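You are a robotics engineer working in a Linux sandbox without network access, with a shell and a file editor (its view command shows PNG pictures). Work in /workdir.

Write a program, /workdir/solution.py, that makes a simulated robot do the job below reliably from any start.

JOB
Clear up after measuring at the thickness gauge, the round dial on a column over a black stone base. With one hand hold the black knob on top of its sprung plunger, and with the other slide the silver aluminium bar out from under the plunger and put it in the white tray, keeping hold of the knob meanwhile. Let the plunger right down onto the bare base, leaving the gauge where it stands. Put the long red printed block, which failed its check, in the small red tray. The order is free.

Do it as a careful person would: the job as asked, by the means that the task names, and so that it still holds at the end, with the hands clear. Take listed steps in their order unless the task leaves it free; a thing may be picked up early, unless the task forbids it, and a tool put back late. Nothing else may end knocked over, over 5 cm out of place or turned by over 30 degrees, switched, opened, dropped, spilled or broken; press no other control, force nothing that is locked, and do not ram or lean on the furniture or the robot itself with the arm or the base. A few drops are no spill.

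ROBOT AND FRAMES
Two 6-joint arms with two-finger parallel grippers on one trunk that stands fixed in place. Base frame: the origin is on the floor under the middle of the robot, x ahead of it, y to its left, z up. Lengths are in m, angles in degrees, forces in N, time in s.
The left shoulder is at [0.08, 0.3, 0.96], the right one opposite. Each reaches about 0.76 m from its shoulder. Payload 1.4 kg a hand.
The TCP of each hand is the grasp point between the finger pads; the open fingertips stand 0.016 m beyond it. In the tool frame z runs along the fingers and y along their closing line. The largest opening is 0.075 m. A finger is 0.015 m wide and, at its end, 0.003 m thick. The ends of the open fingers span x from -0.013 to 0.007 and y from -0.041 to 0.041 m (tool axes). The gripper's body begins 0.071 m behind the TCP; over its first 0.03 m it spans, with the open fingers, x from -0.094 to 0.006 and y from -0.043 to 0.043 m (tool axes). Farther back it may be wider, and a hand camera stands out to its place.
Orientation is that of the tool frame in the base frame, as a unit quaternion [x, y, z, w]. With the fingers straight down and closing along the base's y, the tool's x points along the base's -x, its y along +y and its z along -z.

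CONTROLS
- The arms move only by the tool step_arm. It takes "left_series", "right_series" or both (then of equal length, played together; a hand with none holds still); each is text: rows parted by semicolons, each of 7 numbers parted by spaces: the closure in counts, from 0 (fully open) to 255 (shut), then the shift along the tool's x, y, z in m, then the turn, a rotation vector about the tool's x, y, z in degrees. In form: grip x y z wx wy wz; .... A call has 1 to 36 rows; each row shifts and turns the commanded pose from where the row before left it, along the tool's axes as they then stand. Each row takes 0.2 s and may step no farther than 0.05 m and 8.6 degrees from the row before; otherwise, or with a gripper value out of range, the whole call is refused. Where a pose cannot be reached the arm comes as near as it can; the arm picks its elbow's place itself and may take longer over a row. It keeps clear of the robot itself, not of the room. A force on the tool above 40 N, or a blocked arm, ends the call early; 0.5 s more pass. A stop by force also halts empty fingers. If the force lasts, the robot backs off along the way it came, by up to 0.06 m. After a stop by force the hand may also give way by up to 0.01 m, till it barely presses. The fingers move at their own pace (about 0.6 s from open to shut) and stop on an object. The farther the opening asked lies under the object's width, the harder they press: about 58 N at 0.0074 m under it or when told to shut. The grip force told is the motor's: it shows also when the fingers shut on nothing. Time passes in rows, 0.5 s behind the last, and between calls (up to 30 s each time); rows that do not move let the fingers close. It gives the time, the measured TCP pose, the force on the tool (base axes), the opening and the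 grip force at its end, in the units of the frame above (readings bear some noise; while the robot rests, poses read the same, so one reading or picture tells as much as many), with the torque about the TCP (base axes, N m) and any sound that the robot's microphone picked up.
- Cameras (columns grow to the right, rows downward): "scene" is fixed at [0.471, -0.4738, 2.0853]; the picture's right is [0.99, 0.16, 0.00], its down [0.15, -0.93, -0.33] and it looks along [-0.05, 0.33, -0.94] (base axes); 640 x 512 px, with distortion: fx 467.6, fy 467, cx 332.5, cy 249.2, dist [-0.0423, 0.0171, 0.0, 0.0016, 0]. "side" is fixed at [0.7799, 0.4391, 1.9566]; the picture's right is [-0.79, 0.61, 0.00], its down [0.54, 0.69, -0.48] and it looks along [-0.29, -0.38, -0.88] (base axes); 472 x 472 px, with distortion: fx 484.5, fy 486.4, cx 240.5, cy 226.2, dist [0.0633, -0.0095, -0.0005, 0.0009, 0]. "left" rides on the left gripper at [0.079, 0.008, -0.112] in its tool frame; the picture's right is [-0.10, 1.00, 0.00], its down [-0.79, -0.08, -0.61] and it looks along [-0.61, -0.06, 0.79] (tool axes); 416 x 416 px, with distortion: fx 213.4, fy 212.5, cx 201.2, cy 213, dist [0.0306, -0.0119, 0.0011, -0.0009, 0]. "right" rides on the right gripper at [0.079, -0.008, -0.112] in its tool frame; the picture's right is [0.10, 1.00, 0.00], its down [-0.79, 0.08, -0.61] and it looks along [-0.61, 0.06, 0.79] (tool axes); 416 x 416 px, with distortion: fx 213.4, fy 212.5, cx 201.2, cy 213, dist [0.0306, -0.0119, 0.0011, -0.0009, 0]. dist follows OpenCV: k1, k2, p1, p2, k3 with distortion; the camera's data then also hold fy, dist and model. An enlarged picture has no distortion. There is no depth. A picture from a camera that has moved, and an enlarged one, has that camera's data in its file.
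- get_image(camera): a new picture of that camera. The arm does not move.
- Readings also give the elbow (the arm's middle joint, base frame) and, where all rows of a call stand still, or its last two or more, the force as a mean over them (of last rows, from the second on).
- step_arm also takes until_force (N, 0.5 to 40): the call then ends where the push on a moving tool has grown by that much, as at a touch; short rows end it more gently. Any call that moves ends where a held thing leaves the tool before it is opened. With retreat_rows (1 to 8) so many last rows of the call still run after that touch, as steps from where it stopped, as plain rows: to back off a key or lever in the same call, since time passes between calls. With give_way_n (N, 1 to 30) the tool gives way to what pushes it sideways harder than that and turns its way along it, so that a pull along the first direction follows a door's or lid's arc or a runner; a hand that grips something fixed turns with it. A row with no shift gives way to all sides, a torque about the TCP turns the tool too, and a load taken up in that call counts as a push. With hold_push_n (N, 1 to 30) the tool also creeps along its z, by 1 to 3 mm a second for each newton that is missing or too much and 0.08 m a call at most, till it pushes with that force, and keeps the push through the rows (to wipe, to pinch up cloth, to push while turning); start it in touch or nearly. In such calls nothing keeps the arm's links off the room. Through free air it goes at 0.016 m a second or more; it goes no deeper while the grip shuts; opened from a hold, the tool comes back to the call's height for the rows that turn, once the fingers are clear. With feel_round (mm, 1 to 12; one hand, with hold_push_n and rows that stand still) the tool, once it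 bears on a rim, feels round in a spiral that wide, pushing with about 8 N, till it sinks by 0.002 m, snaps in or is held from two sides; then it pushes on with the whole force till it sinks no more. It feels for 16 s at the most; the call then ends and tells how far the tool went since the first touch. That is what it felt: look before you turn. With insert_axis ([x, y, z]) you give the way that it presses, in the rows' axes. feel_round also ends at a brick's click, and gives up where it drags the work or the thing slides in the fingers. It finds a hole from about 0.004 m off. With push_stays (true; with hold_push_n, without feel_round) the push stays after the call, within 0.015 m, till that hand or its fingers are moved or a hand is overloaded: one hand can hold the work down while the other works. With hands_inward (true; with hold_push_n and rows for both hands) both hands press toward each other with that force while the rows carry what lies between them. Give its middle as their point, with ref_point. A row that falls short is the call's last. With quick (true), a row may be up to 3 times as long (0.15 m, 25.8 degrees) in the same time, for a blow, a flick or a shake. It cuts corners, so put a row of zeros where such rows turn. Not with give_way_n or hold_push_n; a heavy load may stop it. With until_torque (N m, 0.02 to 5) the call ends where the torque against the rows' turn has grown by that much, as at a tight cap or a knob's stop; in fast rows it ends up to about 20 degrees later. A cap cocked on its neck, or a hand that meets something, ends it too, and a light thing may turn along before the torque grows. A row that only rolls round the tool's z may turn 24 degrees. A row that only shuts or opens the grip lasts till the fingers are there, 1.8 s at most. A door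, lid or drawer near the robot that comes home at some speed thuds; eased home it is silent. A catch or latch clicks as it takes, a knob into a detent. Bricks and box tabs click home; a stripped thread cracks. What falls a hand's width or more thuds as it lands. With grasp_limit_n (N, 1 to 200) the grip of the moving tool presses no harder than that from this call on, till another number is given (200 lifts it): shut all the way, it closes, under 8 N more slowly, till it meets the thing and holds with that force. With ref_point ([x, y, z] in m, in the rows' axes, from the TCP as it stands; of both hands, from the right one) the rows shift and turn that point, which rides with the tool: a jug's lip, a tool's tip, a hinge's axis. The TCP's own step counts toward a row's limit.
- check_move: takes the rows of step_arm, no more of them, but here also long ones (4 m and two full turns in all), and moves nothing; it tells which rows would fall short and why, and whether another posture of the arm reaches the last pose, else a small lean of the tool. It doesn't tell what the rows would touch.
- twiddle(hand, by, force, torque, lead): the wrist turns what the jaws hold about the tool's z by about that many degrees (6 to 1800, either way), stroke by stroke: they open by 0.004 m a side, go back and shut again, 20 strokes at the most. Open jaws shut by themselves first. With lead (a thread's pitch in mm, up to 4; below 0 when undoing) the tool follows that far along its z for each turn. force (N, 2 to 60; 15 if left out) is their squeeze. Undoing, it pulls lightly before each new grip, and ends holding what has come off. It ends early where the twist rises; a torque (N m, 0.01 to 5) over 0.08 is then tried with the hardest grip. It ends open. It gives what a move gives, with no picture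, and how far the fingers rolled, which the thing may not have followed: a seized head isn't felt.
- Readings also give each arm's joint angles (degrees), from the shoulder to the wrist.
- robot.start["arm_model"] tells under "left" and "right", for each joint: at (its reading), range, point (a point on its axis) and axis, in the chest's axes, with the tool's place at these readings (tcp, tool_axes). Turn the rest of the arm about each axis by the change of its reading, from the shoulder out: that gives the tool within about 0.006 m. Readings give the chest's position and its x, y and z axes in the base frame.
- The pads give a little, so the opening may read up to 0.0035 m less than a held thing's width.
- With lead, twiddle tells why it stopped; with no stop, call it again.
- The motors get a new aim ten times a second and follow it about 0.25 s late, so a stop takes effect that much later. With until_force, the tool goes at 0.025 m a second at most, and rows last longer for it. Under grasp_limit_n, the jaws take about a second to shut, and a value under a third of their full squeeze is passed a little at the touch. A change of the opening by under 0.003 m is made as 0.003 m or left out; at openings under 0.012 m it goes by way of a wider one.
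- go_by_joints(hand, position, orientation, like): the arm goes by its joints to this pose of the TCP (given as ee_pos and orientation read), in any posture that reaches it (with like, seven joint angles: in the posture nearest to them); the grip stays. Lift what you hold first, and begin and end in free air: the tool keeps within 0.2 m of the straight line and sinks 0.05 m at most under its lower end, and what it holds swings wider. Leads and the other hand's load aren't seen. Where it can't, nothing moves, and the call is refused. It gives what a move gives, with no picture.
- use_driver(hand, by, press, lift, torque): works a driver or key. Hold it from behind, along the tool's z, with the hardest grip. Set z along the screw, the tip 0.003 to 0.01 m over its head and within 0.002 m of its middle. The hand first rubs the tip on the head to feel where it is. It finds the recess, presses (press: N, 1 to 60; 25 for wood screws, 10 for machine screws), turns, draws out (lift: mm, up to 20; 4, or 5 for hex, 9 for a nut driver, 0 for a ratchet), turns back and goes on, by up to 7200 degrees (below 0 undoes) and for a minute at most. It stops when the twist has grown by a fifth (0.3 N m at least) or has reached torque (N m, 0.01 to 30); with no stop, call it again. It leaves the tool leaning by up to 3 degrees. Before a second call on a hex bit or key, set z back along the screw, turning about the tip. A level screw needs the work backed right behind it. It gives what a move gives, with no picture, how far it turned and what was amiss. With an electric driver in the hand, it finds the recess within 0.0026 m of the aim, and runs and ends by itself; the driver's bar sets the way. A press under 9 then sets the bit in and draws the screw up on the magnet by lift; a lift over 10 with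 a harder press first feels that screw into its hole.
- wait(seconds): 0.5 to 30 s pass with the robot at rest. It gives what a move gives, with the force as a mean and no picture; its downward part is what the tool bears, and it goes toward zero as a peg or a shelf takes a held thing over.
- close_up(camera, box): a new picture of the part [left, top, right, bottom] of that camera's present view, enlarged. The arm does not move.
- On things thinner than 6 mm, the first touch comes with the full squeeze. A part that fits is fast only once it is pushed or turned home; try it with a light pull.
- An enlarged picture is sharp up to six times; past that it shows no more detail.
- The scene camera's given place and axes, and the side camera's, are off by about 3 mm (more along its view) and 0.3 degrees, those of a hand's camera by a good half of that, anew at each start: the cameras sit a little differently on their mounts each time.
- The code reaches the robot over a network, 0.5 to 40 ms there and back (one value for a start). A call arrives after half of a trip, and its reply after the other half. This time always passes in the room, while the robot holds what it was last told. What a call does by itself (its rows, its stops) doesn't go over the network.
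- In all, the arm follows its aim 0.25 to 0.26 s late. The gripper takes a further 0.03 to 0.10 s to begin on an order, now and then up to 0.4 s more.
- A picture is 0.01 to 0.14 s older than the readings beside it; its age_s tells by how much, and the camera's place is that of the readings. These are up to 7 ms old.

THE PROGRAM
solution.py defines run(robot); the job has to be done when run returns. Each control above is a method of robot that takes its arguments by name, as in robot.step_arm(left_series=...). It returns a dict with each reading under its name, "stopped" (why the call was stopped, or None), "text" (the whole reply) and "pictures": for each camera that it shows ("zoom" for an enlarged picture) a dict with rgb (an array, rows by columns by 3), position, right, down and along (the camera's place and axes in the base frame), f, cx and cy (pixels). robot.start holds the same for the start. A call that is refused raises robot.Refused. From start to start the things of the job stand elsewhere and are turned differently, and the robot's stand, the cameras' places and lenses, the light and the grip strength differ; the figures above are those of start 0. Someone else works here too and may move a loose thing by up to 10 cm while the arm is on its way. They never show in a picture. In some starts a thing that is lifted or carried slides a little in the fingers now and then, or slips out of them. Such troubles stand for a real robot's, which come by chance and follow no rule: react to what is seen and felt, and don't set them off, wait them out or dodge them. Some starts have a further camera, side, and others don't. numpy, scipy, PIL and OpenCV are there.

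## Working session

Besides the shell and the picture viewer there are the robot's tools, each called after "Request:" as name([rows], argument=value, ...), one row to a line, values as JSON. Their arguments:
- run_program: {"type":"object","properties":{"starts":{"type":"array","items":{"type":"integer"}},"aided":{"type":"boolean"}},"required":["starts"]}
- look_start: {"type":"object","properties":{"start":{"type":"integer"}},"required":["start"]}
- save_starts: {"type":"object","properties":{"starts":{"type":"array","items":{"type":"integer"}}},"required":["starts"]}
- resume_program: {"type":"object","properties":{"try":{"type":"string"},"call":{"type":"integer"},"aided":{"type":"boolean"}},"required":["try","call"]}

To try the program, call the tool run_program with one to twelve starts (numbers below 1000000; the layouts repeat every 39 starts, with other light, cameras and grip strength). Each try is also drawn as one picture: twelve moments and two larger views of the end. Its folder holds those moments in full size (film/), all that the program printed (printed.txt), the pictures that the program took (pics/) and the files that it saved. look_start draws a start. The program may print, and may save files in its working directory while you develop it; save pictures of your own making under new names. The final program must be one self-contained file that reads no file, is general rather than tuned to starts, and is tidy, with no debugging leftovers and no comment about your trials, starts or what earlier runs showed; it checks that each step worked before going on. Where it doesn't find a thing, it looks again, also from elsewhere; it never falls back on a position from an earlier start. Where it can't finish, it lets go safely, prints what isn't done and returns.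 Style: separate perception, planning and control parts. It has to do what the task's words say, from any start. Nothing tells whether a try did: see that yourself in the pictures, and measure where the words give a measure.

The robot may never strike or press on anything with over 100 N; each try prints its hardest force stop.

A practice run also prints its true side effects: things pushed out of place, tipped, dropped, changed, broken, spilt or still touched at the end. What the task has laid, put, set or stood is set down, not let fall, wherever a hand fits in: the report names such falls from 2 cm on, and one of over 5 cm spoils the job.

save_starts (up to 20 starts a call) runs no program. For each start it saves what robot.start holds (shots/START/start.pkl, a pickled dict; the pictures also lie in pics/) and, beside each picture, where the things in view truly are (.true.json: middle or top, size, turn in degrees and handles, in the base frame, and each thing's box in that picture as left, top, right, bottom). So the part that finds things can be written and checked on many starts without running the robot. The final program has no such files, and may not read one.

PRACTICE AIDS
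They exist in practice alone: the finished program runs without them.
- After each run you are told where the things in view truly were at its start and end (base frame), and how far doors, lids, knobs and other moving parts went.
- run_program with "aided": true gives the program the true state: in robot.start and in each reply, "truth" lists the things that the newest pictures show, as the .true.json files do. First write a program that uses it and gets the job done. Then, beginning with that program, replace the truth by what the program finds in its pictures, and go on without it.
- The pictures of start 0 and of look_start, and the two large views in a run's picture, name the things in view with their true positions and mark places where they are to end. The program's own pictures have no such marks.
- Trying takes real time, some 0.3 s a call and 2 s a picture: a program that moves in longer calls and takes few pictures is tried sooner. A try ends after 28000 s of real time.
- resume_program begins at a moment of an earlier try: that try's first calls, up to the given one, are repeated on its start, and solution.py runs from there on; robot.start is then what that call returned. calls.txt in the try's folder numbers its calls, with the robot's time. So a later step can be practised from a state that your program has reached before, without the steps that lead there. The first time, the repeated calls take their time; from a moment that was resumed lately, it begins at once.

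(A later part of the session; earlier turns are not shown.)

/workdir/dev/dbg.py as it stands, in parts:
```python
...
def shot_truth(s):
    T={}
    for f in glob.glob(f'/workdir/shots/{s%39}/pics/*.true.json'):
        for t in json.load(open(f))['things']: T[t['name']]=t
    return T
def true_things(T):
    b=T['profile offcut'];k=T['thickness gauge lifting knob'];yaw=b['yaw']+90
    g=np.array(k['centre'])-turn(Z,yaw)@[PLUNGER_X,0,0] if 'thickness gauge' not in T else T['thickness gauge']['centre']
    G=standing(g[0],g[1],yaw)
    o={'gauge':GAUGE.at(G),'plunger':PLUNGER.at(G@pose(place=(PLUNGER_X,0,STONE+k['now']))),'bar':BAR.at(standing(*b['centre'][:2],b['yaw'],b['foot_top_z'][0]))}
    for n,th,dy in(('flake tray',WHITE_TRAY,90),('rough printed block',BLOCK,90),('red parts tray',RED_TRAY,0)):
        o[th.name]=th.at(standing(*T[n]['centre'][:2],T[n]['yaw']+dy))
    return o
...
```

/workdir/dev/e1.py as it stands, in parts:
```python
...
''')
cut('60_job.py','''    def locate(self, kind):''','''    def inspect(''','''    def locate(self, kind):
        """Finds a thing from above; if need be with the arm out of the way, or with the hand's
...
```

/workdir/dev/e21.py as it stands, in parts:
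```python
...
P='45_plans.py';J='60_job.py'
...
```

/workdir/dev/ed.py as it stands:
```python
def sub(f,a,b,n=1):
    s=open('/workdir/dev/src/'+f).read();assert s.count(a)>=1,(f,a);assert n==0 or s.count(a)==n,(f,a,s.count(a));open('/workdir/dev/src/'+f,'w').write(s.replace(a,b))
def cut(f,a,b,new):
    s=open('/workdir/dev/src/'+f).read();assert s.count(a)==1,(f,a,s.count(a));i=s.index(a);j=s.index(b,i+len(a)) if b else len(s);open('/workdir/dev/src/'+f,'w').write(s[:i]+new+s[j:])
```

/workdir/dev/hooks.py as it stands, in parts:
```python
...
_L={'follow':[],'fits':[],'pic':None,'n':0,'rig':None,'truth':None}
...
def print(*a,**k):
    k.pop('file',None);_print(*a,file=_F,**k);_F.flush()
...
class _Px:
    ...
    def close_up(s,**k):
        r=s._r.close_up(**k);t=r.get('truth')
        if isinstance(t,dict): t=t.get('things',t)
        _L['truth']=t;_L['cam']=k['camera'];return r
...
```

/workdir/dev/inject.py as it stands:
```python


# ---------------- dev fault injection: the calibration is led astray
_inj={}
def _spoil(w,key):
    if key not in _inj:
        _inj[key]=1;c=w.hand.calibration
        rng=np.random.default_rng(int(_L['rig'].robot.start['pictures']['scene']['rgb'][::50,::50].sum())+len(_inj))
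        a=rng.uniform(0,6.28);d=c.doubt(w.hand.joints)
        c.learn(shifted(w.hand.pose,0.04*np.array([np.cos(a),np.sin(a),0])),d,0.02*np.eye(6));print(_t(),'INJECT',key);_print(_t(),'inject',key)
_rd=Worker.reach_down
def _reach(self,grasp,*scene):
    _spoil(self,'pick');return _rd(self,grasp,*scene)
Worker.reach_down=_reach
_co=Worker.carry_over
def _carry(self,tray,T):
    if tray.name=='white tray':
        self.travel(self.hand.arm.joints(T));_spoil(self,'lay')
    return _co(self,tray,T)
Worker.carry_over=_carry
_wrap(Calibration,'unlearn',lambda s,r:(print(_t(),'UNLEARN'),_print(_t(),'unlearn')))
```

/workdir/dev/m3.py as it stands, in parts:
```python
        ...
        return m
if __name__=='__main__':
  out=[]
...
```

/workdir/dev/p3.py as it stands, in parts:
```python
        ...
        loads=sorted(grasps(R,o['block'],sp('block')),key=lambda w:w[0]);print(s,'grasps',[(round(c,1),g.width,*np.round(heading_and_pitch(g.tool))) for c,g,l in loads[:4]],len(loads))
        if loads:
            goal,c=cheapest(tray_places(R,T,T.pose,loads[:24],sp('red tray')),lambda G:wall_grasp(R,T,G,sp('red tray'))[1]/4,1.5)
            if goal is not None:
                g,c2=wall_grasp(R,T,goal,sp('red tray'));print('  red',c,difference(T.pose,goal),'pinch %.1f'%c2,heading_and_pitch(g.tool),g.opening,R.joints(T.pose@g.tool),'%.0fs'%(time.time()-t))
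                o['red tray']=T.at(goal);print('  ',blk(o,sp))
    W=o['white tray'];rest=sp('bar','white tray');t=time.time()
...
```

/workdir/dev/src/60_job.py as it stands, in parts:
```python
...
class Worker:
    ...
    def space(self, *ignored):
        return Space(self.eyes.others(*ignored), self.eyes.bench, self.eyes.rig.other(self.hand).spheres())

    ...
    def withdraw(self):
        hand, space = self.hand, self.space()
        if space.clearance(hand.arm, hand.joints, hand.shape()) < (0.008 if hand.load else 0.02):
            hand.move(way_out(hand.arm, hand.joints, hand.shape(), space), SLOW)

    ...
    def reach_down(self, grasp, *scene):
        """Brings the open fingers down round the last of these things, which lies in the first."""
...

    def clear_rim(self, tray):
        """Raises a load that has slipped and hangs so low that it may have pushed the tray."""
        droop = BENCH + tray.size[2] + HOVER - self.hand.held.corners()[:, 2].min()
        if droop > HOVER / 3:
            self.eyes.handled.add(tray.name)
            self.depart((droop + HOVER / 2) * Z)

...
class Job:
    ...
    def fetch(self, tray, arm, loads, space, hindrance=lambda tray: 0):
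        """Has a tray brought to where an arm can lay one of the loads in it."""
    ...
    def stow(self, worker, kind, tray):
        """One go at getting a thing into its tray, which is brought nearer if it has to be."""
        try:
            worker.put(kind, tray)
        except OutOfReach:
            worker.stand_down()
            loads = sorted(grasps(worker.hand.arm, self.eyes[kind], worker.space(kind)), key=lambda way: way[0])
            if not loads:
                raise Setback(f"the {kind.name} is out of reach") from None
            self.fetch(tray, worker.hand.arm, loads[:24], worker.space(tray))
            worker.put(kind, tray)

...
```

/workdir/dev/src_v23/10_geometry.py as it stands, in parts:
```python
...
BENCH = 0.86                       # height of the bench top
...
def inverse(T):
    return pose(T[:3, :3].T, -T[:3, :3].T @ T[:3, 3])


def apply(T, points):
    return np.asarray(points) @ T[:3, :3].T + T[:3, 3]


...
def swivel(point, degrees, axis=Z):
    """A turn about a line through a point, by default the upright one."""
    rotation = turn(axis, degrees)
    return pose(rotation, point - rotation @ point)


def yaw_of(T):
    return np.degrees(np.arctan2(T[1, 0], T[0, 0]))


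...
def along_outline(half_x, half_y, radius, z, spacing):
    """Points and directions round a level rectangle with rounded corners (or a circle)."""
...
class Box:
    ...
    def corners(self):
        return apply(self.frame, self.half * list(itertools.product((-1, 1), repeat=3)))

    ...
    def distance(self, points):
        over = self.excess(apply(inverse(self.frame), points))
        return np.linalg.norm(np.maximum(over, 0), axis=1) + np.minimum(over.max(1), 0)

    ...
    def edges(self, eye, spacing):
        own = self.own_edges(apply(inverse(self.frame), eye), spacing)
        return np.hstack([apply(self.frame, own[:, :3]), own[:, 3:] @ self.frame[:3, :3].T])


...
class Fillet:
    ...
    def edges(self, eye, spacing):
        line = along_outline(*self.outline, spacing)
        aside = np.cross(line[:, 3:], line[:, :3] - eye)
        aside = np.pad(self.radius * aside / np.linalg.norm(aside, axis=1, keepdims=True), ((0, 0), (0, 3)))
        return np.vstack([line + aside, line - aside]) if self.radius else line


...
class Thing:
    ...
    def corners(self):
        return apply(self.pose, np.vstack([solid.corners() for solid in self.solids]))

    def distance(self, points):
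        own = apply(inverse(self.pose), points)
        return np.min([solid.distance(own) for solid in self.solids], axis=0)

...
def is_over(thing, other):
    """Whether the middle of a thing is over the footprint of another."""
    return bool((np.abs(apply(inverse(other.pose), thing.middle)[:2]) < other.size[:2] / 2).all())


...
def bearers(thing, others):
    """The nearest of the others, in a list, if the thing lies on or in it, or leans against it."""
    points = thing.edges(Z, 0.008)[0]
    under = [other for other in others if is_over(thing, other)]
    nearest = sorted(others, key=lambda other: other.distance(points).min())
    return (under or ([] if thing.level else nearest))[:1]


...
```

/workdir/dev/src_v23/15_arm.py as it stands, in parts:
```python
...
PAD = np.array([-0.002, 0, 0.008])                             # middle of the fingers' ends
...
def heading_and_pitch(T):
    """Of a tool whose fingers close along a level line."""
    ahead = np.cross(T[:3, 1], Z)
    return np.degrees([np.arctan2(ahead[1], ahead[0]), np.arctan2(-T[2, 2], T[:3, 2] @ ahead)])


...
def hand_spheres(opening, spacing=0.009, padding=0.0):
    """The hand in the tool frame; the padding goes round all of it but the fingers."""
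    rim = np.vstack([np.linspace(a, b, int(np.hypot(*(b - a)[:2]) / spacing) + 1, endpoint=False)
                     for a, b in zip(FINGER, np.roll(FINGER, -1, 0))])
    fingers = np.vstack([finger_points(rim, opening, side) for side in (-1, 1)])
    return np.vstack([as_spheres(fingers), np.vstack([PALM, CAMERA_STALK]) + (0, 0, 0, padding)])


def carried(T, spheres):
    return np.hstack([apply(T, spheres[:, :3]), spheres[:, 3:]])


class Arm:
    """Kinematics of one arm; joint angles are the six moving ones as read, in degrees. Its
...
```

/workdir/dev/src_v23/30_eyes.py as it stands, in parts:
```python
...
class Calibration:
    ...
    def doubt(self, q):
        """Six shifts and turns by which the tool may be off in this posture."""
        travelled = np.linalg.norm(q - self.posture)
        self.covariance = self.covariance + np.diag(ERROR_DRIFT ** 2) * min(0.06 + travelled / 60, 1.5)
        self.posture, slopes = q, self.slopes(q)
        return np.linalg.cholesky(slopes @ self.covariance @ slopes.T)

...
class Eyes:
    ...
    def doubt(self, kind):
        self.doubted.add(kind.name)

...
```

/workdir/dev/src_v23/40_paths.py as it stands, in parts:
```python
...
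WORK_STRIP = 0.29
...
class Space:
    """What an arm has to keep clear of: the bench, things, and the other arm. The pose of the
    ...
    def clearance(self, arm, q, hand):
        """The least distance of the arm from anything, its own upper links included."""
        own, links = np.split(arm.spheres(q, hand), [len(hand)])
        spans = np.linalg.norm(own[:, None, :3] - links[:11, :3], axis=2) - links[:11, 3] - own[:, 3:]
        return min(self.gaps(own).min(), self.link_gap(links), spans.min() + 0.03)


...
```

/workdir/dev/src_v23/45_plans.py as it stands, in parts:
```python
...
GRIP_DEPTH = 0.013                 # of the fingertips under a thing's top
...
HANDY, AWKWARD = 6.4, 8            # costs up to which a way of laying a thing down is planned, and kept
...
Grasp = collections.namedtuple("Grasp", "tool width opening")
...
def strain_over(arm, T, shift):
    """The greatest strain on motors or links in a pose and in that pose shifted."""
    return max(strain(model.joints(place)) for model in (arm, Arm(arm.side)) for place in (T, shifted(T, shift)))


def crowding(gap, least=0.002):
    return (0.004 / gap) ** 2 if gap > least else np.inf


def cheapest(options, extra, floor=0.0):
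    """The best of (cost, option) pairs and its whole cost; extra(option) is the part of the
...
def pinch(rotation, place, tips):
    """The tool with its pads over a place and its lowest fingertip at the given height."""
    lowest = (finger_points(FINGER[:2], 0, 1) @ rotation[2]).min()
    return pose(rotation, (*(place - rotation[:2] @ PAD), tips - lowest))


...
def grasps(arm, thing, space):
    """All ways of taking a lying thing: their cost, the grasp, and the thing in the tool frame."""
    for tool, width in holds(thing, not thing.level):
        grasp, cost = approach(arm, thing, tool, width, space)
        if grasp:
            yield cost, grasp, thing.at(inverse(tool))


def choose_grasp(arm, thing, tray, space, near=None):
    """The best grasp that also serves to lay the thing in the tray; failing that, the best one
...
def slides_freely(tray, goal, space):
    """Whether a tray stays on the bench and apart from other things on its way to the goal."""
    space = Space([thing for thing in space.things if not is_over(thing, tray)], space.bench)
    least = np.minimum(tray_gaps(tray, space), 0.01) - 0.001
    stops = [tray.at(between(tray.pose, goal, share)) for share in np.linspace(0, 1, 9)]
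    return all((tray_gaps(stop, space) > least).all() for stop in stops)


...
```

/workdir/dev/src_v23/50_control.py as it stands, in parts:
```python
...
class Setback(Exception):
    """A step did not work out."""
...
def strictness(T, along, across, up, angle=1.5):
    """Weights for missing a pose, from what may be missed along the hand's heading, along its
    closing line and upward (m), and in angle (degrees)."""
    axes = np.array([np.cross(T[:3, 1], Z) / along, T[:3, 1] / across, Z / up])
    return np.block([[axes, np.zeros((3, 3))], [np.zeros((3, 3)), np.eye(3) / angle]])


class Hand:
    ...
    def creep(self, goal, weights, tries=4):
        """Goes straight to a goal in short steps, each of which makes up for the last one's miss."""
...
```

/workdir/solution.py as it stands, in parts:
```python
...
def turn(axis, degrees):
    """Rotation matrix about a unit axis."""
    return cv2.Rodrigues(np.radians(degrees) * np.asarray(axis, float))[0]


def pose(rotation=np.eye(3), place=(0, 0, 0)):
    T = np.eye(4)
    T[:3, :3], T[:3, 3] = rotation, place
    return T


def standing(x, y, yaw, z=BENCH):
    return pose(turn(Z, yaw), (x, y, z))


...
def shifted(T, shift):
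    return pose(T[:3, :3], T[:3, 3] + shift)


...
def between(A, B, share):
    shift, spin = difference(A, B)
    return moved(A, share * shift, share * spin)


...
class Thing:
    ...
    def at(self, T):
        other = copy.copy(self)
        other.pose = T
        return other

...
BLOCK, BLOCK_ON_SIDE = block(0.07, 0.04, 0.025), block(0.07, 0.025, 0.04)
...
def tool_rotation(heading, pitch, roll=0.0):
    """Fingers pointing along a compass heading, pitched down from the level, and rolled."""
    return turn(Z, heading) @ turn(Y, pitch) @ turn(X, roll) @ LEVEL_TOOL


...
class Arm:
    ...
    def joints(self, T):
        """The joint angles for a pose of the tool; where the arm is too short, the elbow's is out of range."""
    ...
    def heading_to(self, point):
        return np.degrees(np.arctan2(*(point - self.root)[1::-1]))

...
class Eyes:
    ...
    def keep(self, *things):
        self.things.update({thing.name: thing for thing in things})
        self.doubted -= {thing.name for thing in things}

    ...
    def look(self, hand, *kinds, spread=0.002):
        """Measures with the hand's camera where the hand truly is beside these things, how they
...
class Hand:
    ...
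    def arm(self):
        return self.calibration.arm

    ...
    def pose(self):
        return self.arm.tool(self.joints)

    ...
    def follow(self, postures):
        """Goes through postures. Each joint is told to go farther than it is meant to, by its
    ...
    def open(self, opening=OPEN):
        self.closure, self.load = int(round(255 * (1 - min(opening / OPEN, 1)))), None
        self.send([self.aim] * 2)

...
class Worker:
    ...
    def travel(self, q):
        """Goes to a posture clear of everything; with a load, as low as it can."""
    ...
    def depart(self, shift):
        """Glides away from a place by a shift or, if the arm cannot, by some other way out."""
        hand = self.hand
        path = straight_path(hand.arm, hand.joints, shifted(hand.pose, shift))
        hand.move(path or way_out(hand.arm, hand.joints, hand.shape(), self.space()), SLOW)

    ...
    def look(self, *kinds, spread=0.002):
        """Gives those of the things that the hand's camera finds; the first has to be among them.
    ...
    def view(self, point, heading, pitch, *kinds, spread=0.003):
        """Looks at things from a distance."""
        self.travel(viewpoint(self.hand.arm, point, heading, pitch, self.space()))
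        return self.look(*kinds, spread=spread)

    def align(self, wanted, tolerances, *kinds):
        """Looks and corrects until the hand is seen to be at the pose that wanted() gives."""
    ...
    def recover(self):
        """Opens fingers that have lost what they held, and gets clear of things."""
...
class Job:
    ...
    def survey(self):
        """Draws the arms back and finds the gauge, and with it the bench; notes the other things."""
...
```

```bash
cd /workdir/dev; cat mk.sh hooks.py only_block.py inject_moved.py resume.py ed.py
```

```text
#!/bin/bash
cd /workdir/dev; if [ "$1" = final ]; then cat src/*.py > ../solution.py; elif [ "$1" = inject ]; then cat src/*.py hooks.py inject.py > ../solution.py; else cat src/*.py hooks.py > ../solution.py; fi; python -c "import ast;ast.parse(open('/workdir/solution.py').read())"; wc -l ../solution.py


# ---------------- dev hooks
import pickle,time,traceback
np.set_printoptions(precision=4,suppress=True,linewidth=200)
_L={'follow':[],'fits':[],'pic':None,'n':0,'rig':None,'truth':None}
_F=open('log.txt','w');_print=print
def print(*a,**k):
    k.pop('file',None);_print(*a,file=_F,**k);_F.flush()
def _wrap(cls,name,after=None,before=None):
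    old=getattr(cls,name)
    def new(self,*a,**k):
        if before: before(self,*a,**k)
        r=old(self,*a,**k)
        if after: after(self,r,*a,**k)
        return r
    setattr(cls,name,new)
def _t(): return '%6.1f'%_L['rig'].readings['t']
def _nm(a): return ','.join(getattr(x,'name',getattr(x,'side','')) for x in a if hasattr(x,'name') or hasattr(x,'side'))
class _Px:
    def __init__(s,r): s._r=r
    def __getattr__(s,n): return getattr(s._r,n)
    def close_up(s,**k):
        r=s._r.close_up(**k);t=r.get('truth')
        if isinstance(t,dict): t=t.get('things',t)
        _L['truth']=t;_L['cam']=k['camera'];return r
def _rig(self,r,robot): _L['rig']=self;self.robot=_Px(robot)
_wrap(Rig,'__init__',_rig)
def _step(self,r,**k):
    ex=[f'{a}: {b}' for a,b in self.readings.items() if a=='stopped' and b or 'reach' in a or 'sound' in a or 'hear' in a]
    if r or ex: print(_t(),'  !!',r,ex)
_wrap(Rig,'step',_step)
def _fol(self,r,post):
    _L['follow'].append((self.side,_L['rig'].readings['t'],np.array(post),self.joints,self.way,self.sag.copy(),self.order,self.closure,_L['rig'].readings[self.side+'_contact_force']))
_wrap(Hand,'follow',_fol)
def _set0(self,*a,**k): _L['n']=len(_L['follow']);_L['m']=difference(self.pose,a[0])[0]
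def _set(self,r,goal,w,*a,**k):
    if len(_L['follow'])>_L['n']: print(_t(),'   settle',self.side[0],len(_L['follow'])-_L['n'],np.round(1000*_L['m'],1),'->',np.round(1000*difference(self.pose,goal)[0],1),'%.1f'%self.miss(goal,w))
_wrap(Hand,'settle',_set,_set0)
def _cr0(self,goal,*a,**k): _L['c']=(len(_L['follow']),self.pose[:3,3],goal)
def _cr(self,r,goal,*a,**k):
    n,p,g=_L['c'];d=g[:3,3]-p;d/=np.linalg.norm(d)+1e-9;P=np.array([self.arm.tool(f[3])[:3,3]-p for f in _L['follow'][n:]]);off=P-np.outer(P@d,d)
    print(_t(),'   creep',self.side[0],len(P),'len %.0f'%(1000*np.linalg.norm(g[:3,3]-p)),'off',np.round(1000*np.linalg.norm(off,axis=1),1),'F',_L['rig'].readings[self.side+'_contact_force'])
_wrap(Hand,'creep',_cr,_cr0)
def _grip(self,r,*a): print(_t(),'   grip',self.side[0],a,'%.1f'%(1000*self.opening),_L['rig'].readings[self.side+'_grip_force'])
_wrap(Hand,'shut',_grip)
def _op(self,r,*a): print(_t(),'   open',self.side[0],['%.1f'%(1e3*x) for x in a],'%.1f'%(1000*self.opening),_L['rig'].readings[self.side+'_grip_force'])
_wrap(Hand,'open',_op)
def _sol(self,r,*a):
    if _L.get('mute'): return
    p=self.picture;_L['last']=r
    uv=r.linearised(r.amounts,4)[0]
    im=p.rgb[:,:,::-1].copy();im[p.covered>0]=(im[p.covered>0]*0.8+np.array([50,20,0])).astype(np.uint8)
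    for u,v in uv: cv2.circle(im,(int(u*16),int(v*16)),10,(0,255,0),-1,cv2.LINE_AA,4)
    for h in _L['rig'].hands.values():
        if h.load and _L['cam']==h.side:
            for u,v in Fit(p,[h.held],[],r.things).linearised(np.zeros(0),4)[0]: cv2.circle(im,(int(u*16),int(v*16)),10,(0,200,255),-1,cv2.LINE_AA,4)
    k=len(_L['fits']);cv2.putText(im,f'{k} {_t()} {r.things[0].name} {r.support[0]:.2f}',(4,16),0,0.55,(255,0,255),2)
    cv2.imwrite(f'fit{k:03d}.jpg',im)
    _L['fits'].append(dict(t=_L['rig'].readings['t'],rgb=cv2.imencode('.png',p.rgb)[1],cov=cv2.imencode('.png',p.covered)[1],eye=p.eye,axes=p.axes,f=p.f,centre=p.centre,start=[(t.name,t.pose) for t in self.start],end=[(t.name,t.pose) for t in r.things],fr=[(g.members,g.pivot,g.twists) for g in self.freedoms],bl=[(t.name,t.pose) for t in self.blockers],support=r.support,seen=r.seen,truth=_L['truth'],cam=_L['cam'],hands={n:(h.pose,h.read_pose,h.joints,h.opening) for n,h in _L['rig'].hands.items()}))
_wrap(Fit,'solved',_sol)
_lik=likeliest
def likeliest(*a):
    _L['mute']=True;r=_lik(*a);_L['mute']=False;_L.setdefault('lik',[]).append(r);return r
_fi=fit_resting
def fit_resting(*a):
    _L['fi']=_fi(*a);return _L['fi']
def _ml0(self,hand,p): _L['h0']=hand.held;_L['lik']=[]
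def _ml(self,r,hand,p):
    a,b=_L['h0'],hand.held;T=hand.pose;ax=np.array([np.cross(T[:3,1],Z),T[:3,1],Z])
    print(_t(),'   load',' '.join('%.2f/%d'%(F.support[0],F.seen[0]) for F in _L['lik']),np.round(1000*ax@(b.middle-a.middle),1),'%.1f'%apart(a.pose,b.pose)[1])
_wrap(Eyes,'measure_load',_ml,_ml0)
def _li(self,r,hand,kind,tray,*a):
    F=_L['fi']
    if F is None: return print(_t(),'  round none')
    _sol(F,F);print(_t(),f'  round#{len(_L["fits"])-1}',tray,r,'%.2f/%d'%(F.support[0],F.seen[0]),np.round(F.things[0].middle,3),'tilt %.0f'%np.degrees(np.arccos(min(F.things[0].pose[2,2],1))))
_wrap(Eyes,'look_round',_li)
def _lk0(self,hand,*a,**k): _L['p0']=hand.pose
def _lk(self,r,hand,*kinds,**k):
    F=_L['last'];sh,sp=difference(_L['p0'],hand.pose)
    print(_t(),f'  look#{len(_L["fits"])-1}',hand.side[0],_nm(kinds),len(r),np.round(F.support,2),F.seen,'corr',np.round(sh*1000,1),np.round(sp,1),'own',np.round(F.amounts[:-6],1))
_wrap(Eyes,'look',_lk,_lk0)
def _ex(self,r,cam,g): print(_t(),f'  examine#{len(_L["fits"])-1}',cam,g.name,'%.2f'%r[1],np.round(r[0][0].middle,3),'%.0f'%yaw_of(r[0][0].pose),np.round(_L['last'].support,2))
_wrap(Eyes,'examine',_ex)
def _mm(self,r,hand): print(_t(),'  mount',hand.side,'%.2f'%_L['last'].score,None if hand.calibration.mount is None else np.round(1000*hand.calibration.mount[:3,3],1))
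_wrap(Eyes,'measure_mount',_mm)
for _n in [n for n in vars(Worker) if not n.startswith('_') and n not in('space','travel','look','check_load','run','fallen','check_knob','plunger_rest','withdraw','choose_end')]:
    _wrap(Worker,_n,None,(lambda n:lambda self,*a,**k:print(_t(),n,self.hand.side[0],_nm(a)))(_n))
_rp=Job.report
def _rep(self,what,sb):
    if sb: _print('NOT DONE',what,sb)
    return _rp(self,what,sb)
Job.report=_rep
def _wf(name,show):
    old=globals()[name]
    def new(*a,**k):
        r=old(*a,**k)
        if r is not None and (type(r) is not tuple or r[0] is not None): print(_t(),'   plan',name,show(r))
        return r
    globals()[name]=new
_g=lambda g:'w%.0f o%.0f hp%s x%.0f'%(g.width*1e3,g.opening*1e3,np.round(heading_and_pitch(g.tool)),1e3*apply(g.tool,PAD)[0])
_wf('choose_grasp',_g);_wf('end_grasp',lambda r:_g(r[0])+' c%.1f'%r[1])
_si=Setback.__init__
def _sb(self,*a): print(_t(),'SETBACK',*a);_print(_t(),str(a[0])[:90]);Exception.__init__(self,*a)
Setback.__init__=_sb
_pe=Job.persist
def _per(self,step,*a,**k):
    def guarded(*a):
        try: return step(*a)
        except Setback: raise
        except Exception as e: traceback.print_exc(file=_F);_print('FAULT',repr(e));raise
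    return _pe(self,guarded,*a,**k)
Job.persist=_per
_run=run
def run(robot):
    t=time.time()
    try: _run(robot)
    except Exception as e: traceback.print_exc(file=_F);_print('CRASH',repr(e))
    finally:
        pickle.dump({k:_L[k] for k in('follow','fits')},open('log.pkl','wb'));print('real %.0f s, cpu %.0f'%(time.time()-t,time.process_time()))
def _ho0(self,*a): _L['lik']=[]
def _ho(self,r,hand,tray,since):
    F=_L['lik'][-1];_sol(F,F);print(_t(),f'  hangs#{len(_L["fits"])-1}',r,'%.2f/%d'%(F.support[0],F.seen[0]),'risen %.0f'%(1e3*(hand.pose[2,3]-since[2,3])),'tray z %.1f'%(1e3*(F.things[0].pose[2,3]-BENCH)),'pitch %.0f'%heading_and_pitch(hand.pose)[1])
_wrap(Eyes,'hangs_on',_ho,_ho0)

def _nocast(self): raise Setback('skipped')
Job.cast=_nocast


# ---------------- dev fault injection: a thing is elsewhere than it was last seen
_inj={}
def _plan():
    if not _inj:
        rng=np.random.default_rng(int(_L['rig'].robot.start['pictures']['scene']['rgb'][::50,::50].sum()))
        for n in ('block','red tray','white tray'):
            a,r=rng.uniform(0,6.28),rng.uniform(0.018,0.045)
            _inj[n]=(r*np.array([np.cos(a),np.sin(a),0]),rng.uniform(-10,10))
        _inj.pop(rng.choice(['block','red tray','red tray']));_inj['_']=None
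        print('inject',_inj)
def _shift(eyes,kind):
    _plan();d=_inj.pop(kind.name,None)
    if d is not None:
        t=eyes[kind];eyes.things[kind.name]=t.at(shifted(swivel(t.middle,d[1],Z)@t.pose,d[0]));print(_t(),'INJECT',kind.name,d);_print(_t(),'inject',kind.name)
_rd=Worker.reach_down
def _reach(self,grasp,*scene):
    if len(scene)==1 and scene[0].name=='block': _shift(self.eyes,scene[0])
    return _rd(self,grasp,*scene)
Worker.reach_down=_reach
_ly=Worker.lay
def _lay(self,tray):
    _shift(self.eyes,tray);return _ly(self,tray)
Worker.lay=_lay

_run2=run
class _Rs:
    def __init__(s,r):
        s._r=r;s.start=dict(r.start);P=dict(s.start.get('pictures',{}))
        for c in('scene','side','left','right'):
            if c not in P:
                try: P.update(r.get_image(camera=c)['pictures'])
                except Exception as e: _print('no',c,e)
        s.start['pictures']=P
    def __getattr__(s,n): return getattr(s._r,n)
Job.clear_block=lambda self:None
def run(robot): _run2(_Rs(robot))
def sub(f,a,b,n=1):
    s=open('/workdir/dev/src/'+f).read();assert s.count(a)>=1,(f,a);assert n==0 or s.count(a)==n,(f,a,s.count(a));open('/workdir/dev/src/'+f,'w').write(s.replace(a,b))
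def cut(f,a,b,new):
    s=open('/workdir/dev/src/'+f).read();assert s.count(a)==1,(f,a,s.count(a));i=s.index(a);j=s.index(b,i+len(a)) if b else len(s);open('/workdir/dev/src/'+f,'w').write(s[:i]+new+s[j:])
```

```bash
cd /workdir/dev; cat > x_drag.py <<'EOF'

def _tb():
    _L['rig'].robot.close_up(camera='right',box=[0,0,416,416])
    for t in _L['truth'] or []:
        if t['name']=='rough printed block': return np.array(t['centre']),t['yaw']
    return np.zeros(3),0
def _work(self):
    self.survey();w=self.workers[1];hand=w.hand;eyes=self.eyes
    TIP=np.array([0.006,0,0.016])
    for depth,gap,pitch,ang in ((0.003,0.014,40,180),(0.006,0.014,40,0),(0.006,0.014,30,-90),(0.010,0.014,30,90),(0.006,0.0,55,180),(0.010,0.0,40,0)):
      try:
        b=eyes[BLOCK];h=hand.arm.heading_to(b.middle);R=tool_rotation(h,pitch)
        def over(z): return pose(R,eyes[BLOCK].middle+(0.0125+z)*Z-R@TIP)
        hand.open();w.view(b.middle,h,pitch,BLOCK)
        w.travel(hand.arm.joints(over(0.02)));w.look(BLOCK)
        hand.open(gap)
        w.align(lambda:over(0.007),(0.003,0.003,0.002),BLOCK)
        p0,y0=_tb();sag=hand.sag.copy();F=lambda:np.array(_L['rig'].readings['right_contact_force'])
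        F0=F();top=over(0);low=over(-depth);sh=0.04*turn(Z,h+ang)[:,0]
        hand.follow([hand.arm.joints(between(hand.pose,low,s)) for s in(.33,.66,1)])
        F1=F();z1=hand.pose[2,3]-top[2,3];hand.sag=sag;a=hand.pose
        hand.follow([hand.arm.joints(shifted(low,s*sh)) for s in np.linspace(0,1,9)[1:]])
        F2=F();z2=hand.pose[2,3]-top[2,3];hand.sag=sag;mv=hand.pose[:3,3]-a[:3,3]
        w.depart(0.025*Z);p1,y1=_tb()
        _print('d%.0f g%.0f p%d a%d'%(depth*1e3,gap*1e3,pitch,ang),'z %.1f %.1f'%(z1*1e3,z2*1e3),'F',F0,F1,F2,'hand',np.round(mv[:2]*1e3),'block',np.round((p1-p0)*1e3),round(y1-y0))
        eyes.keep(BLOCK.at(standing(*p1[:2],y1+90)))
      except Setback as e: _print('sb',e);w.recover()
Job.work=_work
EOF
./mk.sh; cat x_drag.py >> ../solution.py
```

```text
2918 ../solution.py
```

Request:
run_program(starts=[2030,2052], aided=true)

```text
start 2030: the program ran to its end; ended at 114 s after 103 calls; force stops 0; side effects: none; picture: runs/068_start2030/film.png
truly, at the start (base frame, m): thickness gauge lifting knob middle [0.497, -0.02, 1.087], slid to 0.0195 (shut 0.0, open 0.04); profile offcut middle [0.502, -0.01, 0.91], turned -90.0 degrees; flake tray middle [0.593, 0.198, 0.88], turned 78.0 degrees; rough printed block middle [0.626, -0.275, 0.872], turned 91.0 degrees; red parts tray middle [0.614, -0.405, 0.873], turned 116.0 degrees; thickness gauge middle [0.53, -0.02, 0.975], turned -90.0 degrees; thickness gauge zero button middle [0.48, -0.02, 1.003], slid to -0.0 (shut 0.0, open 0.003); assembly bench prints drawer middle [0.646, -0.47, 0.745], slid to 0.0 (shut 0.0, open 0.33); thickness gauge power switch middle [0.56, -0.02, 1.037], turned to -12.0 degrees (shut -12.0, open 12.0); assembly bench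 fittings drawer middle [0.646, 0.08, 0.745], slid to 0.0 (shut 0.0, open 0.33); printed gear middle [0.76, 0.27, 0.869], turned -90.0 degrees; printed knob middle [0.75, -0.17, 0.871], turned -90.0 degrees; ribbon roll middle [0.78, -0.34, 0.881], turned -90.0 degrees; ribbon roll middle [0.78, -0.25, 0.881], turned -90.0 degrees; printed housing middle [0.78, 0.36, 0.869], turned -90.0 degrees; battery cell middle [0.765, -0.46, 0.869], turned -90.0 degrees
truly, at the end (base frame, m): thickness gauge lifting knob middle [0.497, -0.02, 1.087], slid to 0.0195 (shut 0.0, open 0.04); profile offcut middle [0.502, -0.01, 0.91], turned -90.0 degrees; flake tray middle [0.593, 0.198, 0.88], turned 78.0 degrees; rough printed block middle [0.604, -0.276, 0.872], turned 91.0 degrees; red parts tray middle [0.614, -0.405, 0.873], turned 116.0 degrees; assembly bench prints drawer middle [0.646, -0.47, 0.745], slid to 0.0 (shut 0.0, open 0.33)
truly, parts that move: thickness gauge lifting knob slides from 0 (shut) to 40 (open) mm: 19.5 at the start, 19.5 to 19.5 on the way, 19.5 at the end; thickness gauge zero button slides from 0 (shut) to 3 (open) mm: -0 at the start, -0 to -0 on the way, -0 at the end; assembly bench prints drawer slides from 0 (shut) to 330 (open) mm: 0 at the start, 0 to 0 on the way, 0 at the end; thickness gauge power switch turns from -12 (shut) to 12 (open) degrees: -12 at the start, -12 to -12 on the way, -12 at the end; assembly bench fittings drawer slides from 0 (shut) to 330 (open) mm: 0 at the start, 0 to 0 on the way, 0 at the end
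d3 g14 p40 a180 z 1.0 1.5 F [ 0.4 -0.1  2.2] [-4.5  0.1  2.5] [5.7 0.6 0.2] hand [-36.  -2.] block [0. 0. 0.] 0
d6 g14 p40 a0 z 0.6 -0.1 F [2.6 0.3 2. ] [-6.4 -0.1  2.7] [-7.1  0.4  1.3] hand [40. -0.] block [7. 0. 0.] 0
d6 g14 p30 a-90 z -0.0 -1.7 F [ 1.7 -0.6  1.8] [-0.9 -0.3  2.5] [-2.7  1.   0. ] hand [  1. -37.] block [1. 0. 0.] 0
d10 g14 p30 a90 z -0.5 -8.9 F [ 0.3 -0.4  1.8] [-1.  -0.1  3.8] [-2.9 -1.6  0.1] hand [-5. 39.] block [0. 0. 0.] 0
d6 g0 p55 a180 z 1.2 1.4 F [ 3.5  0.5 -0.4] [ 8.5 -0.4  5.5] [6.6 0.1 2.1] hand [-38.  -1.] block [-30.  -1.   0.] 0
d10 g0 p40 a0 z 0.5 -5.6 F [2.7 0.  2.9] [-4.6 -1.   3.3] [-6.1 -0.5  0.8] hand [38.  2.] block [0. 0. 0.] 0

start 2052: the program ran to its end; ended at 120 s after 106 calls; force stops 0; side effects: none; picture: runs/068_start2052/film.png
truly, at the start (base frame, m): thickness gauge lifting knob middle [0.547, 0.03, 1.087], slid to 0.0195 (shut 0.0, open 0.04); profile offcut middle [0.552, 0.04, 0.91], turned -90.0 degrees; flake tray middle [0.619, 0.222, 0.88], turned 143.0 degrees; rough printed block middle [0.602, -0.155, 0.872], turned -86.0 degrees; red parts tray middle [0.659, -0.432, 0.873], turned 145.0 degrees; thickness gauge zero button middle [0.53, 0.03, 1.003], slid to -0.0 (shut 0.0, open 0.003); thickness gauge middle [0.58, 0.03, 0.975], turned -90.0 degrees; assembly bench prints drawer middle [0.696, -0.42, 0.745], slid to 0.0 (shut 0.0, open 0.33); assembly bench fittings drawer middle [0.696, 0.13, 0.745], slid to 0.0 (shut 0.0, open 0.33); thickness gauge power switch middle [0.61, 0.03, 1.037], turned to -12.0 degrees (shut -12.0, open 12.0); printed gear middle [0.81, 0.32, 0.869], turned -90.0 degrees; battery cell middle [0.815, -0.41, 0.869], turned -90.0 degrees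; ribbon roll middle [0.83, -0.29, 0.881], turned -90.0 degrees; printed knob middle [0.8, -0.12, 0.871], turned -90.0 degrees; ribbon roll middle [0.83, -0.2, 0.881], turned -90.0 degrees; printed housing middle [0.83, 0.41, 0.869], turned -90.0 degrees
truly, at the end (base frame, m): thickness gauge lifting knob middle [0.547, 0.03, 1.087], slid to 0.0195 (shut 0.0, open 0.04); profile offcut middle [0.552, 0.04, 0.91], turned -90.0 degrees; flake tray middle [0.619, 0.222, 0.88], turned 143.0 degrees; rough printed block middle [0.574, -0.163, 0.872], turned -85.0 degrees; red parts tray middle [0.659, -0.432, 0.873], turned 145.0 degrees
truly, parts that move: thickness gauge lifting knob slides from 0 (shut) to 40 (open) mm: 19.5 at the start, 19.5 to 19.5 on the way, 19.5 at the end; thickness gauge zero button slides from 0 (shut) to 3 (open) mm: -0 at the start, -0 to -0 on the way, -0 at the end; assembly bench prints drawer slides from 0 (shut) to 330 (open) mm: 0 at the start, 0 to 0 on the way, 0 at the end; assembly bench fittings drawer slides from 0 (shut) to 330 (open) mm: 0 at the start, 0 to 0 on the way, 0 at the end; thickness gauge power switch turns from -12 (shut) to 12 (open) degrees: -12 at the start, -12 to -12 on the way, -12 at the end
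d3 g14 p40 a180 z 1.2 1.9 F [0.6 0.1 1.4] [-2.6 -1.7  2.4] [6.7 2.6 1.1] hand [-36. -10.] block [0. 0. 0.] 0
d6 g14 p40 a0 z 1.2 -4.0 F [ 1.  -0.9  2. ] [0.6 0.  2.5] [-11.9  -3.4  -0.6] hand [36.  9.] block [1. 0. 0.] 0
d6 g14 p30 a-90 z 0.0 -4.6 F [ 0.3 -0.2  2.6] [-3.9 -1.3  2.5] [ 0.5  1.5 -0.1] hand [  9. -39.] block [0. 0. 0.] 0
d10 g14 p30 a90 z -0.1 -9.7 F [0.8 0.2 2. ] [-0.2 -0.7  4.5] [-6.  -2.3  1.3] hand [-14.  38.] block [0. 0. 0.] 0
d6 g0 p55 a180 z 1.3 1.2 F [7.  1.7 0.5] [6.1 1.  2.2] [7.1 1.9 1.5] hand [-37. -11.] block [-29.  -8.   0.] 0
d10 g0 p40 a0 z 1.0 -6.0 F [-4.9 -1.5 -0.1] [-0.1  0.5  3.4] [-6.4 -1.3  1.5] hand [35.  9.] block [0. 0. 0.] 1
```

```bash
cd /workdir/dev; cat >> src/45_plans.py <<'EOF'


# ======================================================================================
# Planning: pushing a thing to where it can be taken
# ======================================================================================

TIP_RADIUS, TIP_ROOM = 0.005, 0.008            # of the shut fingertips, and round them as they go down
TIP_FRICTION = 0.6

# tool: the tool's pose in the thing's frame; shift: its way from there; outcome: the thing after that.
Push = collections.namedtuple("Push", "tool shift outcome")


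def pushed(thing, start, shift):
    """A thing on the bench once the fingertips have gone from a point by a shift."""
    half = thing.size * (0.5, 0.5, 0)
    for tip in np.linspace(start, start + shift, 40):
        own = apply(inverse(thing.pose), tip) * (1, 1, 0)
        lever, inward = (thing.pose[:3, :3] @ (np.clip(own, -half, half) - origin) for origin in (0, own))
        gap = np.linalg.norm(inward)
        if 0 < gap < TIP_RADIUS:
            normal, swing = inward / gap, np.cross(Z, lever) / np.linalg.norm(half)
            mobility, tangent = np.eye(3) + np.outer(swing, swing), np.cross(Z, normal)
            sticking = np.linalg.solve(mobility, shift)
            force = normal + np.clip(sticking @ tangent / max(sticking @ normal, 1e-6),
                                     -TIP_FRICTION, TIP_FRICTION) * tangent
            force *= (TIP_RADIUS - gap) / (normal @ mobility @ force)
            spin = np.degrees(swing @ force / np.linalg.norm(half))
            thing = thing.at(shifted(swivel(thing.middle, spin) @ thing.pose, force))
    return thing


def pushing_pose(arm, thing, start, shift, space):
    """The best pose of the tool for pushing a thing from a point beside it, and its cost."""
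    options, hand = [], hand_spheres(0, 0.005, 0.004)
    for swing, pitch in itertools.product(range(-45, 46, 15), range(25, 71, 5)):
        T = pinch(tool_rotation(arm.heading_to(start) + swing, pitch), start[:2], start[2])
        options.append((max(strain_over(arm, shifted(T, way), 0.03 * Z) for way in (0, shift)) + abs(swing) / 90, T))

    def extra(T):
        gaps = [space.clearance(arm, arm.joints(shifted(T, share * shift)), hand) for share in (0, 0.5, 1)]
        return crowding(min(*gaps, thing.distance(carried(T, hand)[:, :3]).min()))

    return cheapest(options, extra)


def choose_push(arm, thing, space):
    """The best push of the shut fingertips for making a thing easy to take, or None."""
    options, margin = [], TIP_RADIUS + TIP_ROOM
    for spot in along_outline(*thing.size[:2] / 2 + margin, margin, thing.size[2] - GRIP_DEPTH, 0.018):
        start, inward = apply(thing.pose, spot[:3]), thing.pose[:3, :3] @ np.cross(Z, spot[3:])
        for angle, length in itertools.product((0, -35, 35), (0.03, 0.05)):
            shift = length * turn(Z, angle) @ inward
            outcome = pushed(thing, start, shift)
            in_strip = apply(inverse(space.bench), outcome.corners())[:, 0].max() < WORK_STRIP
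            if in_strip and slides_freely(thing, outcome.pose, space):
                T, cost = pushing_pose(arm, thing, start, shift, space)
                options.append((cost + 20 * length + abs(angle) / 70,
                                T is not None and Push(inverse(thing.pose) @ T, shift, outcome)))
    return cheapest(options, lambda push: min((way[0] for way in grasps(arm, push.outcome, space)), default=np.inf), 1)[0]
EOF
cat > m4.py <<'EOF'
from dbg import *
for s,p in((879,(0.645,-0.051,-83+90)),(865,(0.684,-0.507,-144+90)),(875,(0.704,-0.662,-157+90))):
    th=true_things(shot_truth(s))
    bench=th['gauge'].pose@pose(place=-0.08*X)
    blk=BLOCK.at(standing(*p))
    others=[t for k,t in th.items() if k!='block'];sp=Space(others,bench);arm=Arm('right')
    t=time.time();P=choose_push(arm,blk,sp);print(s,'%.1f s'%(time.time()-t),apply(inverse(bench),blk.corners())[:,0].max())
    if P:
        T=blk.pose@P.tool;print(' tip',apply(P.tool,PAD),heading_and_pitch(T),P.shift,'->',P.outcome.middle,yaw_of(P.outcome.pose),sorted(round(float(g[0]),1) for g in grasps(arm,P.outcome,sp))[:5])
EOF
export OMP_NUM_THREADS=1; PYTHONPATH=.:$PYTHONPATH python m4.py
```

```text
879 13.8 s 0.23217650217554925
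 tip [-0.048  -0.01    0.0233] [68.4145 40.    ] [ 0.0265 -0.0141  0.    ] -> [ 0.6577 -0.0536  0.8725] 20.032710592627662 [1.8, 1.8, 2.9, 3.1, 3.3]
865 15.2 s 0.2707528237177355
 tip [-0.048  -0.01    0.0233] [13.5034 40.    ] [ 0.0009 -0.05    0.    ] -> [ 0.6919 -0.5286  0.8725] -29.466130793992548 [1.8, 2.8, 3.2, 4.9, 10.0]
875 5.3 s 0.1860856865661733
```

```bash
cd /workdir/dev; python - <<'EOF'
from ed import *
cut('45_plans.py','TIP_RADIUS, TIP_ROOM =',None,'''TIP_ROOM, TIP_FRICTION = 0.007, 0.6            # of the shut fingertips as they go down beside a thing, and on it

# tool: the tool's pose in the thing's frame; shift: its way from there; outcome: the thing after that.
Push = collections.namedtuple("Push", "tool shift outcome")


def shut_tips(T, thing):
    """Points on the shut fingers of a tool at T that are lower than a thing's top."""
    points = apply(T, hand_spheres(0, 0.003)[:, :3])
    return points[points[:, 2] < thing.corners()[:, 2].max()]


def pushed(thing, tips, shift):
    """A thing on the bench once some points have shoved it, going by a shift."""
    half = thing.size[:2] / 2
    for points in np.linspace(tips, tips + shift, 60):
        own = apply(inverse(thing.pose), points)[:, :2]
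        depths = half - np.abs(own)
        deepest = depths.min(1).argmax()
        face = depths[deepest].argmin()
        if depths[deepest, face] > 0:
            normal = -np.sign(own[deepest, face]) * thing.pose[:3, face]
            tangent, swing = np.cross(Z, normal), np.cross(Z, points[deepest] - thing.middle) / np.linalg.norm(half)
            mobility = np.eye(3) + np.outer(swing, swing)
            sticking = np.linalg.solve(mobility, shift)
            drag = np.clip(sticking @ tangent / max(sticking @ normal, 1e-6), -TIP_FRICTION, TIP_FRICTION)
            force = normal + drag * tangent
            force *= depths[deepest, face] / (normal @ mobility @ force)
            spin = np.degrees(swing @ force / np.linalg.norm(half))
            thing = thing.at(shifted(swivel(thing.middle, spin) @ thing.pose, force))
    return thing


def pushing_pose(arm, thing, spot, inward, shift, space):
    """The best pose of the tool for pushing a thing, from beside a spot on it, and its cost."""
    options, hand = [], hand_spheres(0, 0.005, 0.004)
    for swing, pitch in itertools.product(range(-45, 46, 15), range(25, 66, 5)):
        T = pinch(tool_rotation(arm.heading_to(spot) + swing, pitch), spot[:2], spot[2])
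        T = shifted(T, -(((shut_tips(T, thing) - spot) @ inward).max() + TIP_ROOM) * inward)
        options.append((max(strain_over(arm, shifted(T, way), 0.03 * Z) for way in (0, shift)) + abs(swing) / 90, T))
    return cheapest(options, lambda T: crowding(min(
        space.clearance(arm, arm.joints(shifted(T, share * shift)), hand) for share in (0, 0.5, 1))))


def choose_push(arm, thing, space):
    """The best push of the shut fingertips for making a thing easy to take, or None."""
    options = []
    for edge in along_outline(*thing.size[:2] / 2, 0.002, thing.size[2] - GRIP_DEPTH, 0.017):
        spot, inward = apply(thing.pose, edge[:3]), thing.pose[:3, :3] @ np.cross(Z, edge[3:])
        for angle, length in itertools.product((0, -30, 30), (0.03, 0.05)):
            shift = length * turn(Z, angle) @ inward
            T, cost = pushing_pose(arm, thing, spot, inward, shift, space)
            if T is not None:
                push = Push(inverse(thing.pose) @ T, shift, pushed(thing, shut_tips(T, thing), shift))
                depth = apply(inverse(space.bench), push.outcome.corners())[:, 0].max()
                if depth < WORK_STRIP and slides_freely(thing, push.outcome.pose, space):
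                    options.append((cost + 10 * length + abs(angle) / 60, push))

    def taking(push):
        costs = sorted(way[0] for way in grasps(arm, push.outcome, space))
        return np.mean((costs + [AWKWARD] * 2)[:3]) if costs else np.inf

    return cheapest(options, taking, 1)[0]
''')
EOF
export OMP_NUM_THREADS=1; PYTHONPATH=.:$PYTHONPATH python m4.py
```

```text
879 11.8 s 0.23217650217554925
 tip [-0.053  -0.009   0.0233] [23.1552 40.    ] [ 0.046  -0.0195  0.    ] -> [ 0.6736 -0.0537  0.8725] 31.803445290376402 [1.3, 1.3, 1.6, 2.8, 3.1]
865 15.7 s 0.2707528237177355
 tip [-0.0509 -0.009   0.0233] [-2.1506 45.    ] [ 0.0052 -0.0497  0.    ] -> [ 0.696  -0.5364  0.8725] -31.252560007566135 [1.9, 3.3, 4.9, 10.0]
875 5.4 s 0.1860856865661733
```

```bash
cd /workdir/dev; python - <<'EOF'
from ed import *
sub('45_plans.py','''TIP_ROOM, TIP_FRICTION = 0.007, 0.6            # of the shut fingertips as they go down beside a thing, and on it
''','''TIP_ROOM, TIP_FRICTION = 0.007, 0.6            # of the shut fingertips as they go down beside a thing, and on it
SHUT_HAND = hand_spheres(0, 0.003, 0.004)
''')
sub('45_plans.py','apply(T, hand_spheres(0, 0.003)[:, :3])','apply(T, SHUT_HAND[:, :3])')
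sub('45_plans.py','options, hand = [], hand_spheres(0, 0.005, 0.004)','options = []')
sub('45_plans.py','share * shift)), hand) for share in (0, 0.5, 1))))','share * shift)), SHUT_HAND) for share in (0, 0.5, 1))))')
EOF
cat > m5.py <<'EOF'
from dbg import *
arm=Arm('right');sp=Space([],pose(place=(0.55,0,BENCH)))
for pitch in (20,25,27,28,30,35,40):
    for d in np.arange(0.78,0.6,-0.002):
        T=pinch(tool_rotation(0,pitch),np.array([0.06+d,-0.3]),BENCH+0.012)
        if strain_over(arm,T,0.03*Z)<np.inf: print(pitch,'%.3f'%d,'%.1f'%strain_over(arm,T,0.03*Z),'clear %.1f'%(1e3*sp.clearance(arm,arm.joints(T),SHUT_HAND)));break
for yaw in (0,15,30,40,50,60,75,90):
    for d in np.arange(0.78,0.6,-0.005):
        g=list(grasps(arm,BLOCK.at(standing(0.06+d,-0.3,yaw)),sp))
        if g: print('yaw',yaw,'%.3f'%d,'%.1f'%min(x[0] for x in g));break
EOF
export OMP_NUM_THREADS=1; PYTHONPATH=.:$PYTHONPATH python m5.py;  PYTHONPATH=.:$PYTHONPATH python m4.py
```

```text
20 0.748 3.6 clear -39.4
25 0.734 11.2 clear -25.4
27 0.726 2.5 clear -19.7
28 0.724 9.8 clear -16.9
30 0.716 3.3 clear -11.2
35 0.698 6.6 clear 2.9
40 0.678 10.1 clear 12.0
yaw 0 0.720 9.4
yaw 15 0.720 10.8
yaw 30 0.715 12.8
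yaw 40 0.710 13.5
yaw 50 0.700 25.5
yaw 60 0.680 14.5
yaw 75 0.700 11.6
yaw 90 0.705 10.4
879 12.2 s 0.23217650217554925
 tip [-0.053  -0.009   0.0233] [23.1552 40.    ] [ 0.046  -0.0195  0.    ] -> [ 0.6736 -0.0537  0.8725] 31.803445290376402 [1.3, 1.3, 1.6, 2.8, 3.1]
865 16.9 s 0.2707528237177355
 tip [-0.0509 -0.009   0.0233] [-2.1506 45.    ] [ 0.0052 -0.0497  0.    ] -> [ 0.696  -0.5364  0.8725] -31.252560007566135 [1.9, 3.3, 4.9, 10.0]
875 4.0 s 0.1860856865661733
```

```bash
cd /workdir/dev; python - <<'EOF'
from ed import *
sub('60_job.py','''    def clear_rim(self, tray):''','''    def nudge(self, kind):
        """Pushes a thing that cannot be taken where it lies on the bench to a place where it can."""
        hand, eyes, point = self.hand, self.eyes, self.eyes[kind].middle
        hand.open()
        self.view(point, hand.arm.heading_to(point), 45, kind)
        push = not eyes.bearers(kind) and choose_push(hand.arm, eyes[kind], self.space(kind))
        if not push:
            raise Setback(f"the {kind.name} is out of reach")
        self.reach_down(Grasp(push.tool, 0, 0), kind)
        eyes.keep(push.outcome)
        eyes.doubt(kind)
        hand.creep(shifted(hand.pose, push.shift), strictness(hand.pose, 0.004, 0.004, 0.003), 0)
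        self.withdraw()

    def clear_rim(self, tray):''')
sub('60_job.py','''        """One go at getting a thing into its tray, which is brought nearer if it has to be."""''','''        """One go at getting a thing into its tray; if need be, one or the other is moved first."""''')
sub('60_job.py','''            if not loads:
                raise Setback(f"the {kind.name} is out of reach") from None
            self.fetch(tray, worker.hand.arm, loads[:24], worker.space(tray))
''','''            if loads:
                self.fetch(tray, worker.hand.arm, loads[:24], worker.space(tray))
            else:
                worker.nudge(kind)
''')
EOF
cat > m6.py <<'EOF'
from dbg import *
import sys
part=int(sys.argv[1])
rng=np.random.default_rng(10+part)
def shift_of(th,name,bench):
    t=th[name];others=[o for k,o in th.items() if k!=name and k not in('plunger','bar')]
    while True:
        a=rng.uniform(0,2*np.pi);d=rng.uniform(0.06,0.1)
        m=t.at(shifted(swivel(t.middle,rng.uniform(-5,5))@t.pose,d*np.array([np.cos(a),np.sin(a),0])))
        pts=m.edges(Z,0.005)[0];dep=apply(inverse(bench),pts)[:,0]
        if dep.min()<0.005 or dep.max()>0.28: continue
        if any(o.distance(pts).min()<0.002 or is_over(m,o) for o in others): continue
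        return m
if __name__=='__main__':
  out=[]
  for s in range(part,39,2):
    if s in(13,17): continue
    th=true_things(shot_truth(s));bench=th['gauge'].pose@pose(place=-0.08*X)
    others=[t for k,t in th.items() if k!='block'];sp=Space(others,bench);arm=Arm('right')
    res=[]
    for k in range(16):
        m=shift_of(th,'block',bench)
        costs=[g[0] for g in grasps(arm,m,sp)]
        if costs: r='.' if min(costs)<4 else 'o' if min(costs)<8 else 'O'
        else:
            P=choose_push(arm,m,sp)
            r='X' if not P else 'p' if choose_grasp(arm,P.outcome,th['red tray'],sp) else 'q'
        res.append(r)
        out.append((s,m.pose,r,costs))
    print(s,''.join(res),flush=True)
    pickle.dump(out,open(f'/tmp/m6_{part}.pkl','wb'))
EOF
export OMP_NUM_THREADS=1; (PYTHONPATH=.:$PYTHONPATH timeout 560 python m6.py 0 > /tmp/m3a.txt 2>&1 &  PYTHONPATH=.:$PYTHONPATH timeout 560 python m6.py 1 > /tmp/m3b.txt 2>&1; wait); sort -n /tmp/m3a.txt /tmp/m3b.txt | tr '\n' ';'
```

```text
0 ................;1 oo...........pOO;2 ................;3 ................;4 ................;5 ................;6 ................;7 ..Op.oX..o......;8 ................;9 ................;10 ................;11 ...o..po.......o;12 ................;14 ................;15 ...o........o...;16 ................;18 ................;19 ................;20 ................;21 ................;22 ................;23 ................;24 ................;25 ................;26 ................;27 ................;28 ................;29 ................;30 ................;31 ................;32 ................;33 ................;34 ................;35 ................;36 ................;37 ................;38 o............o..;
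```

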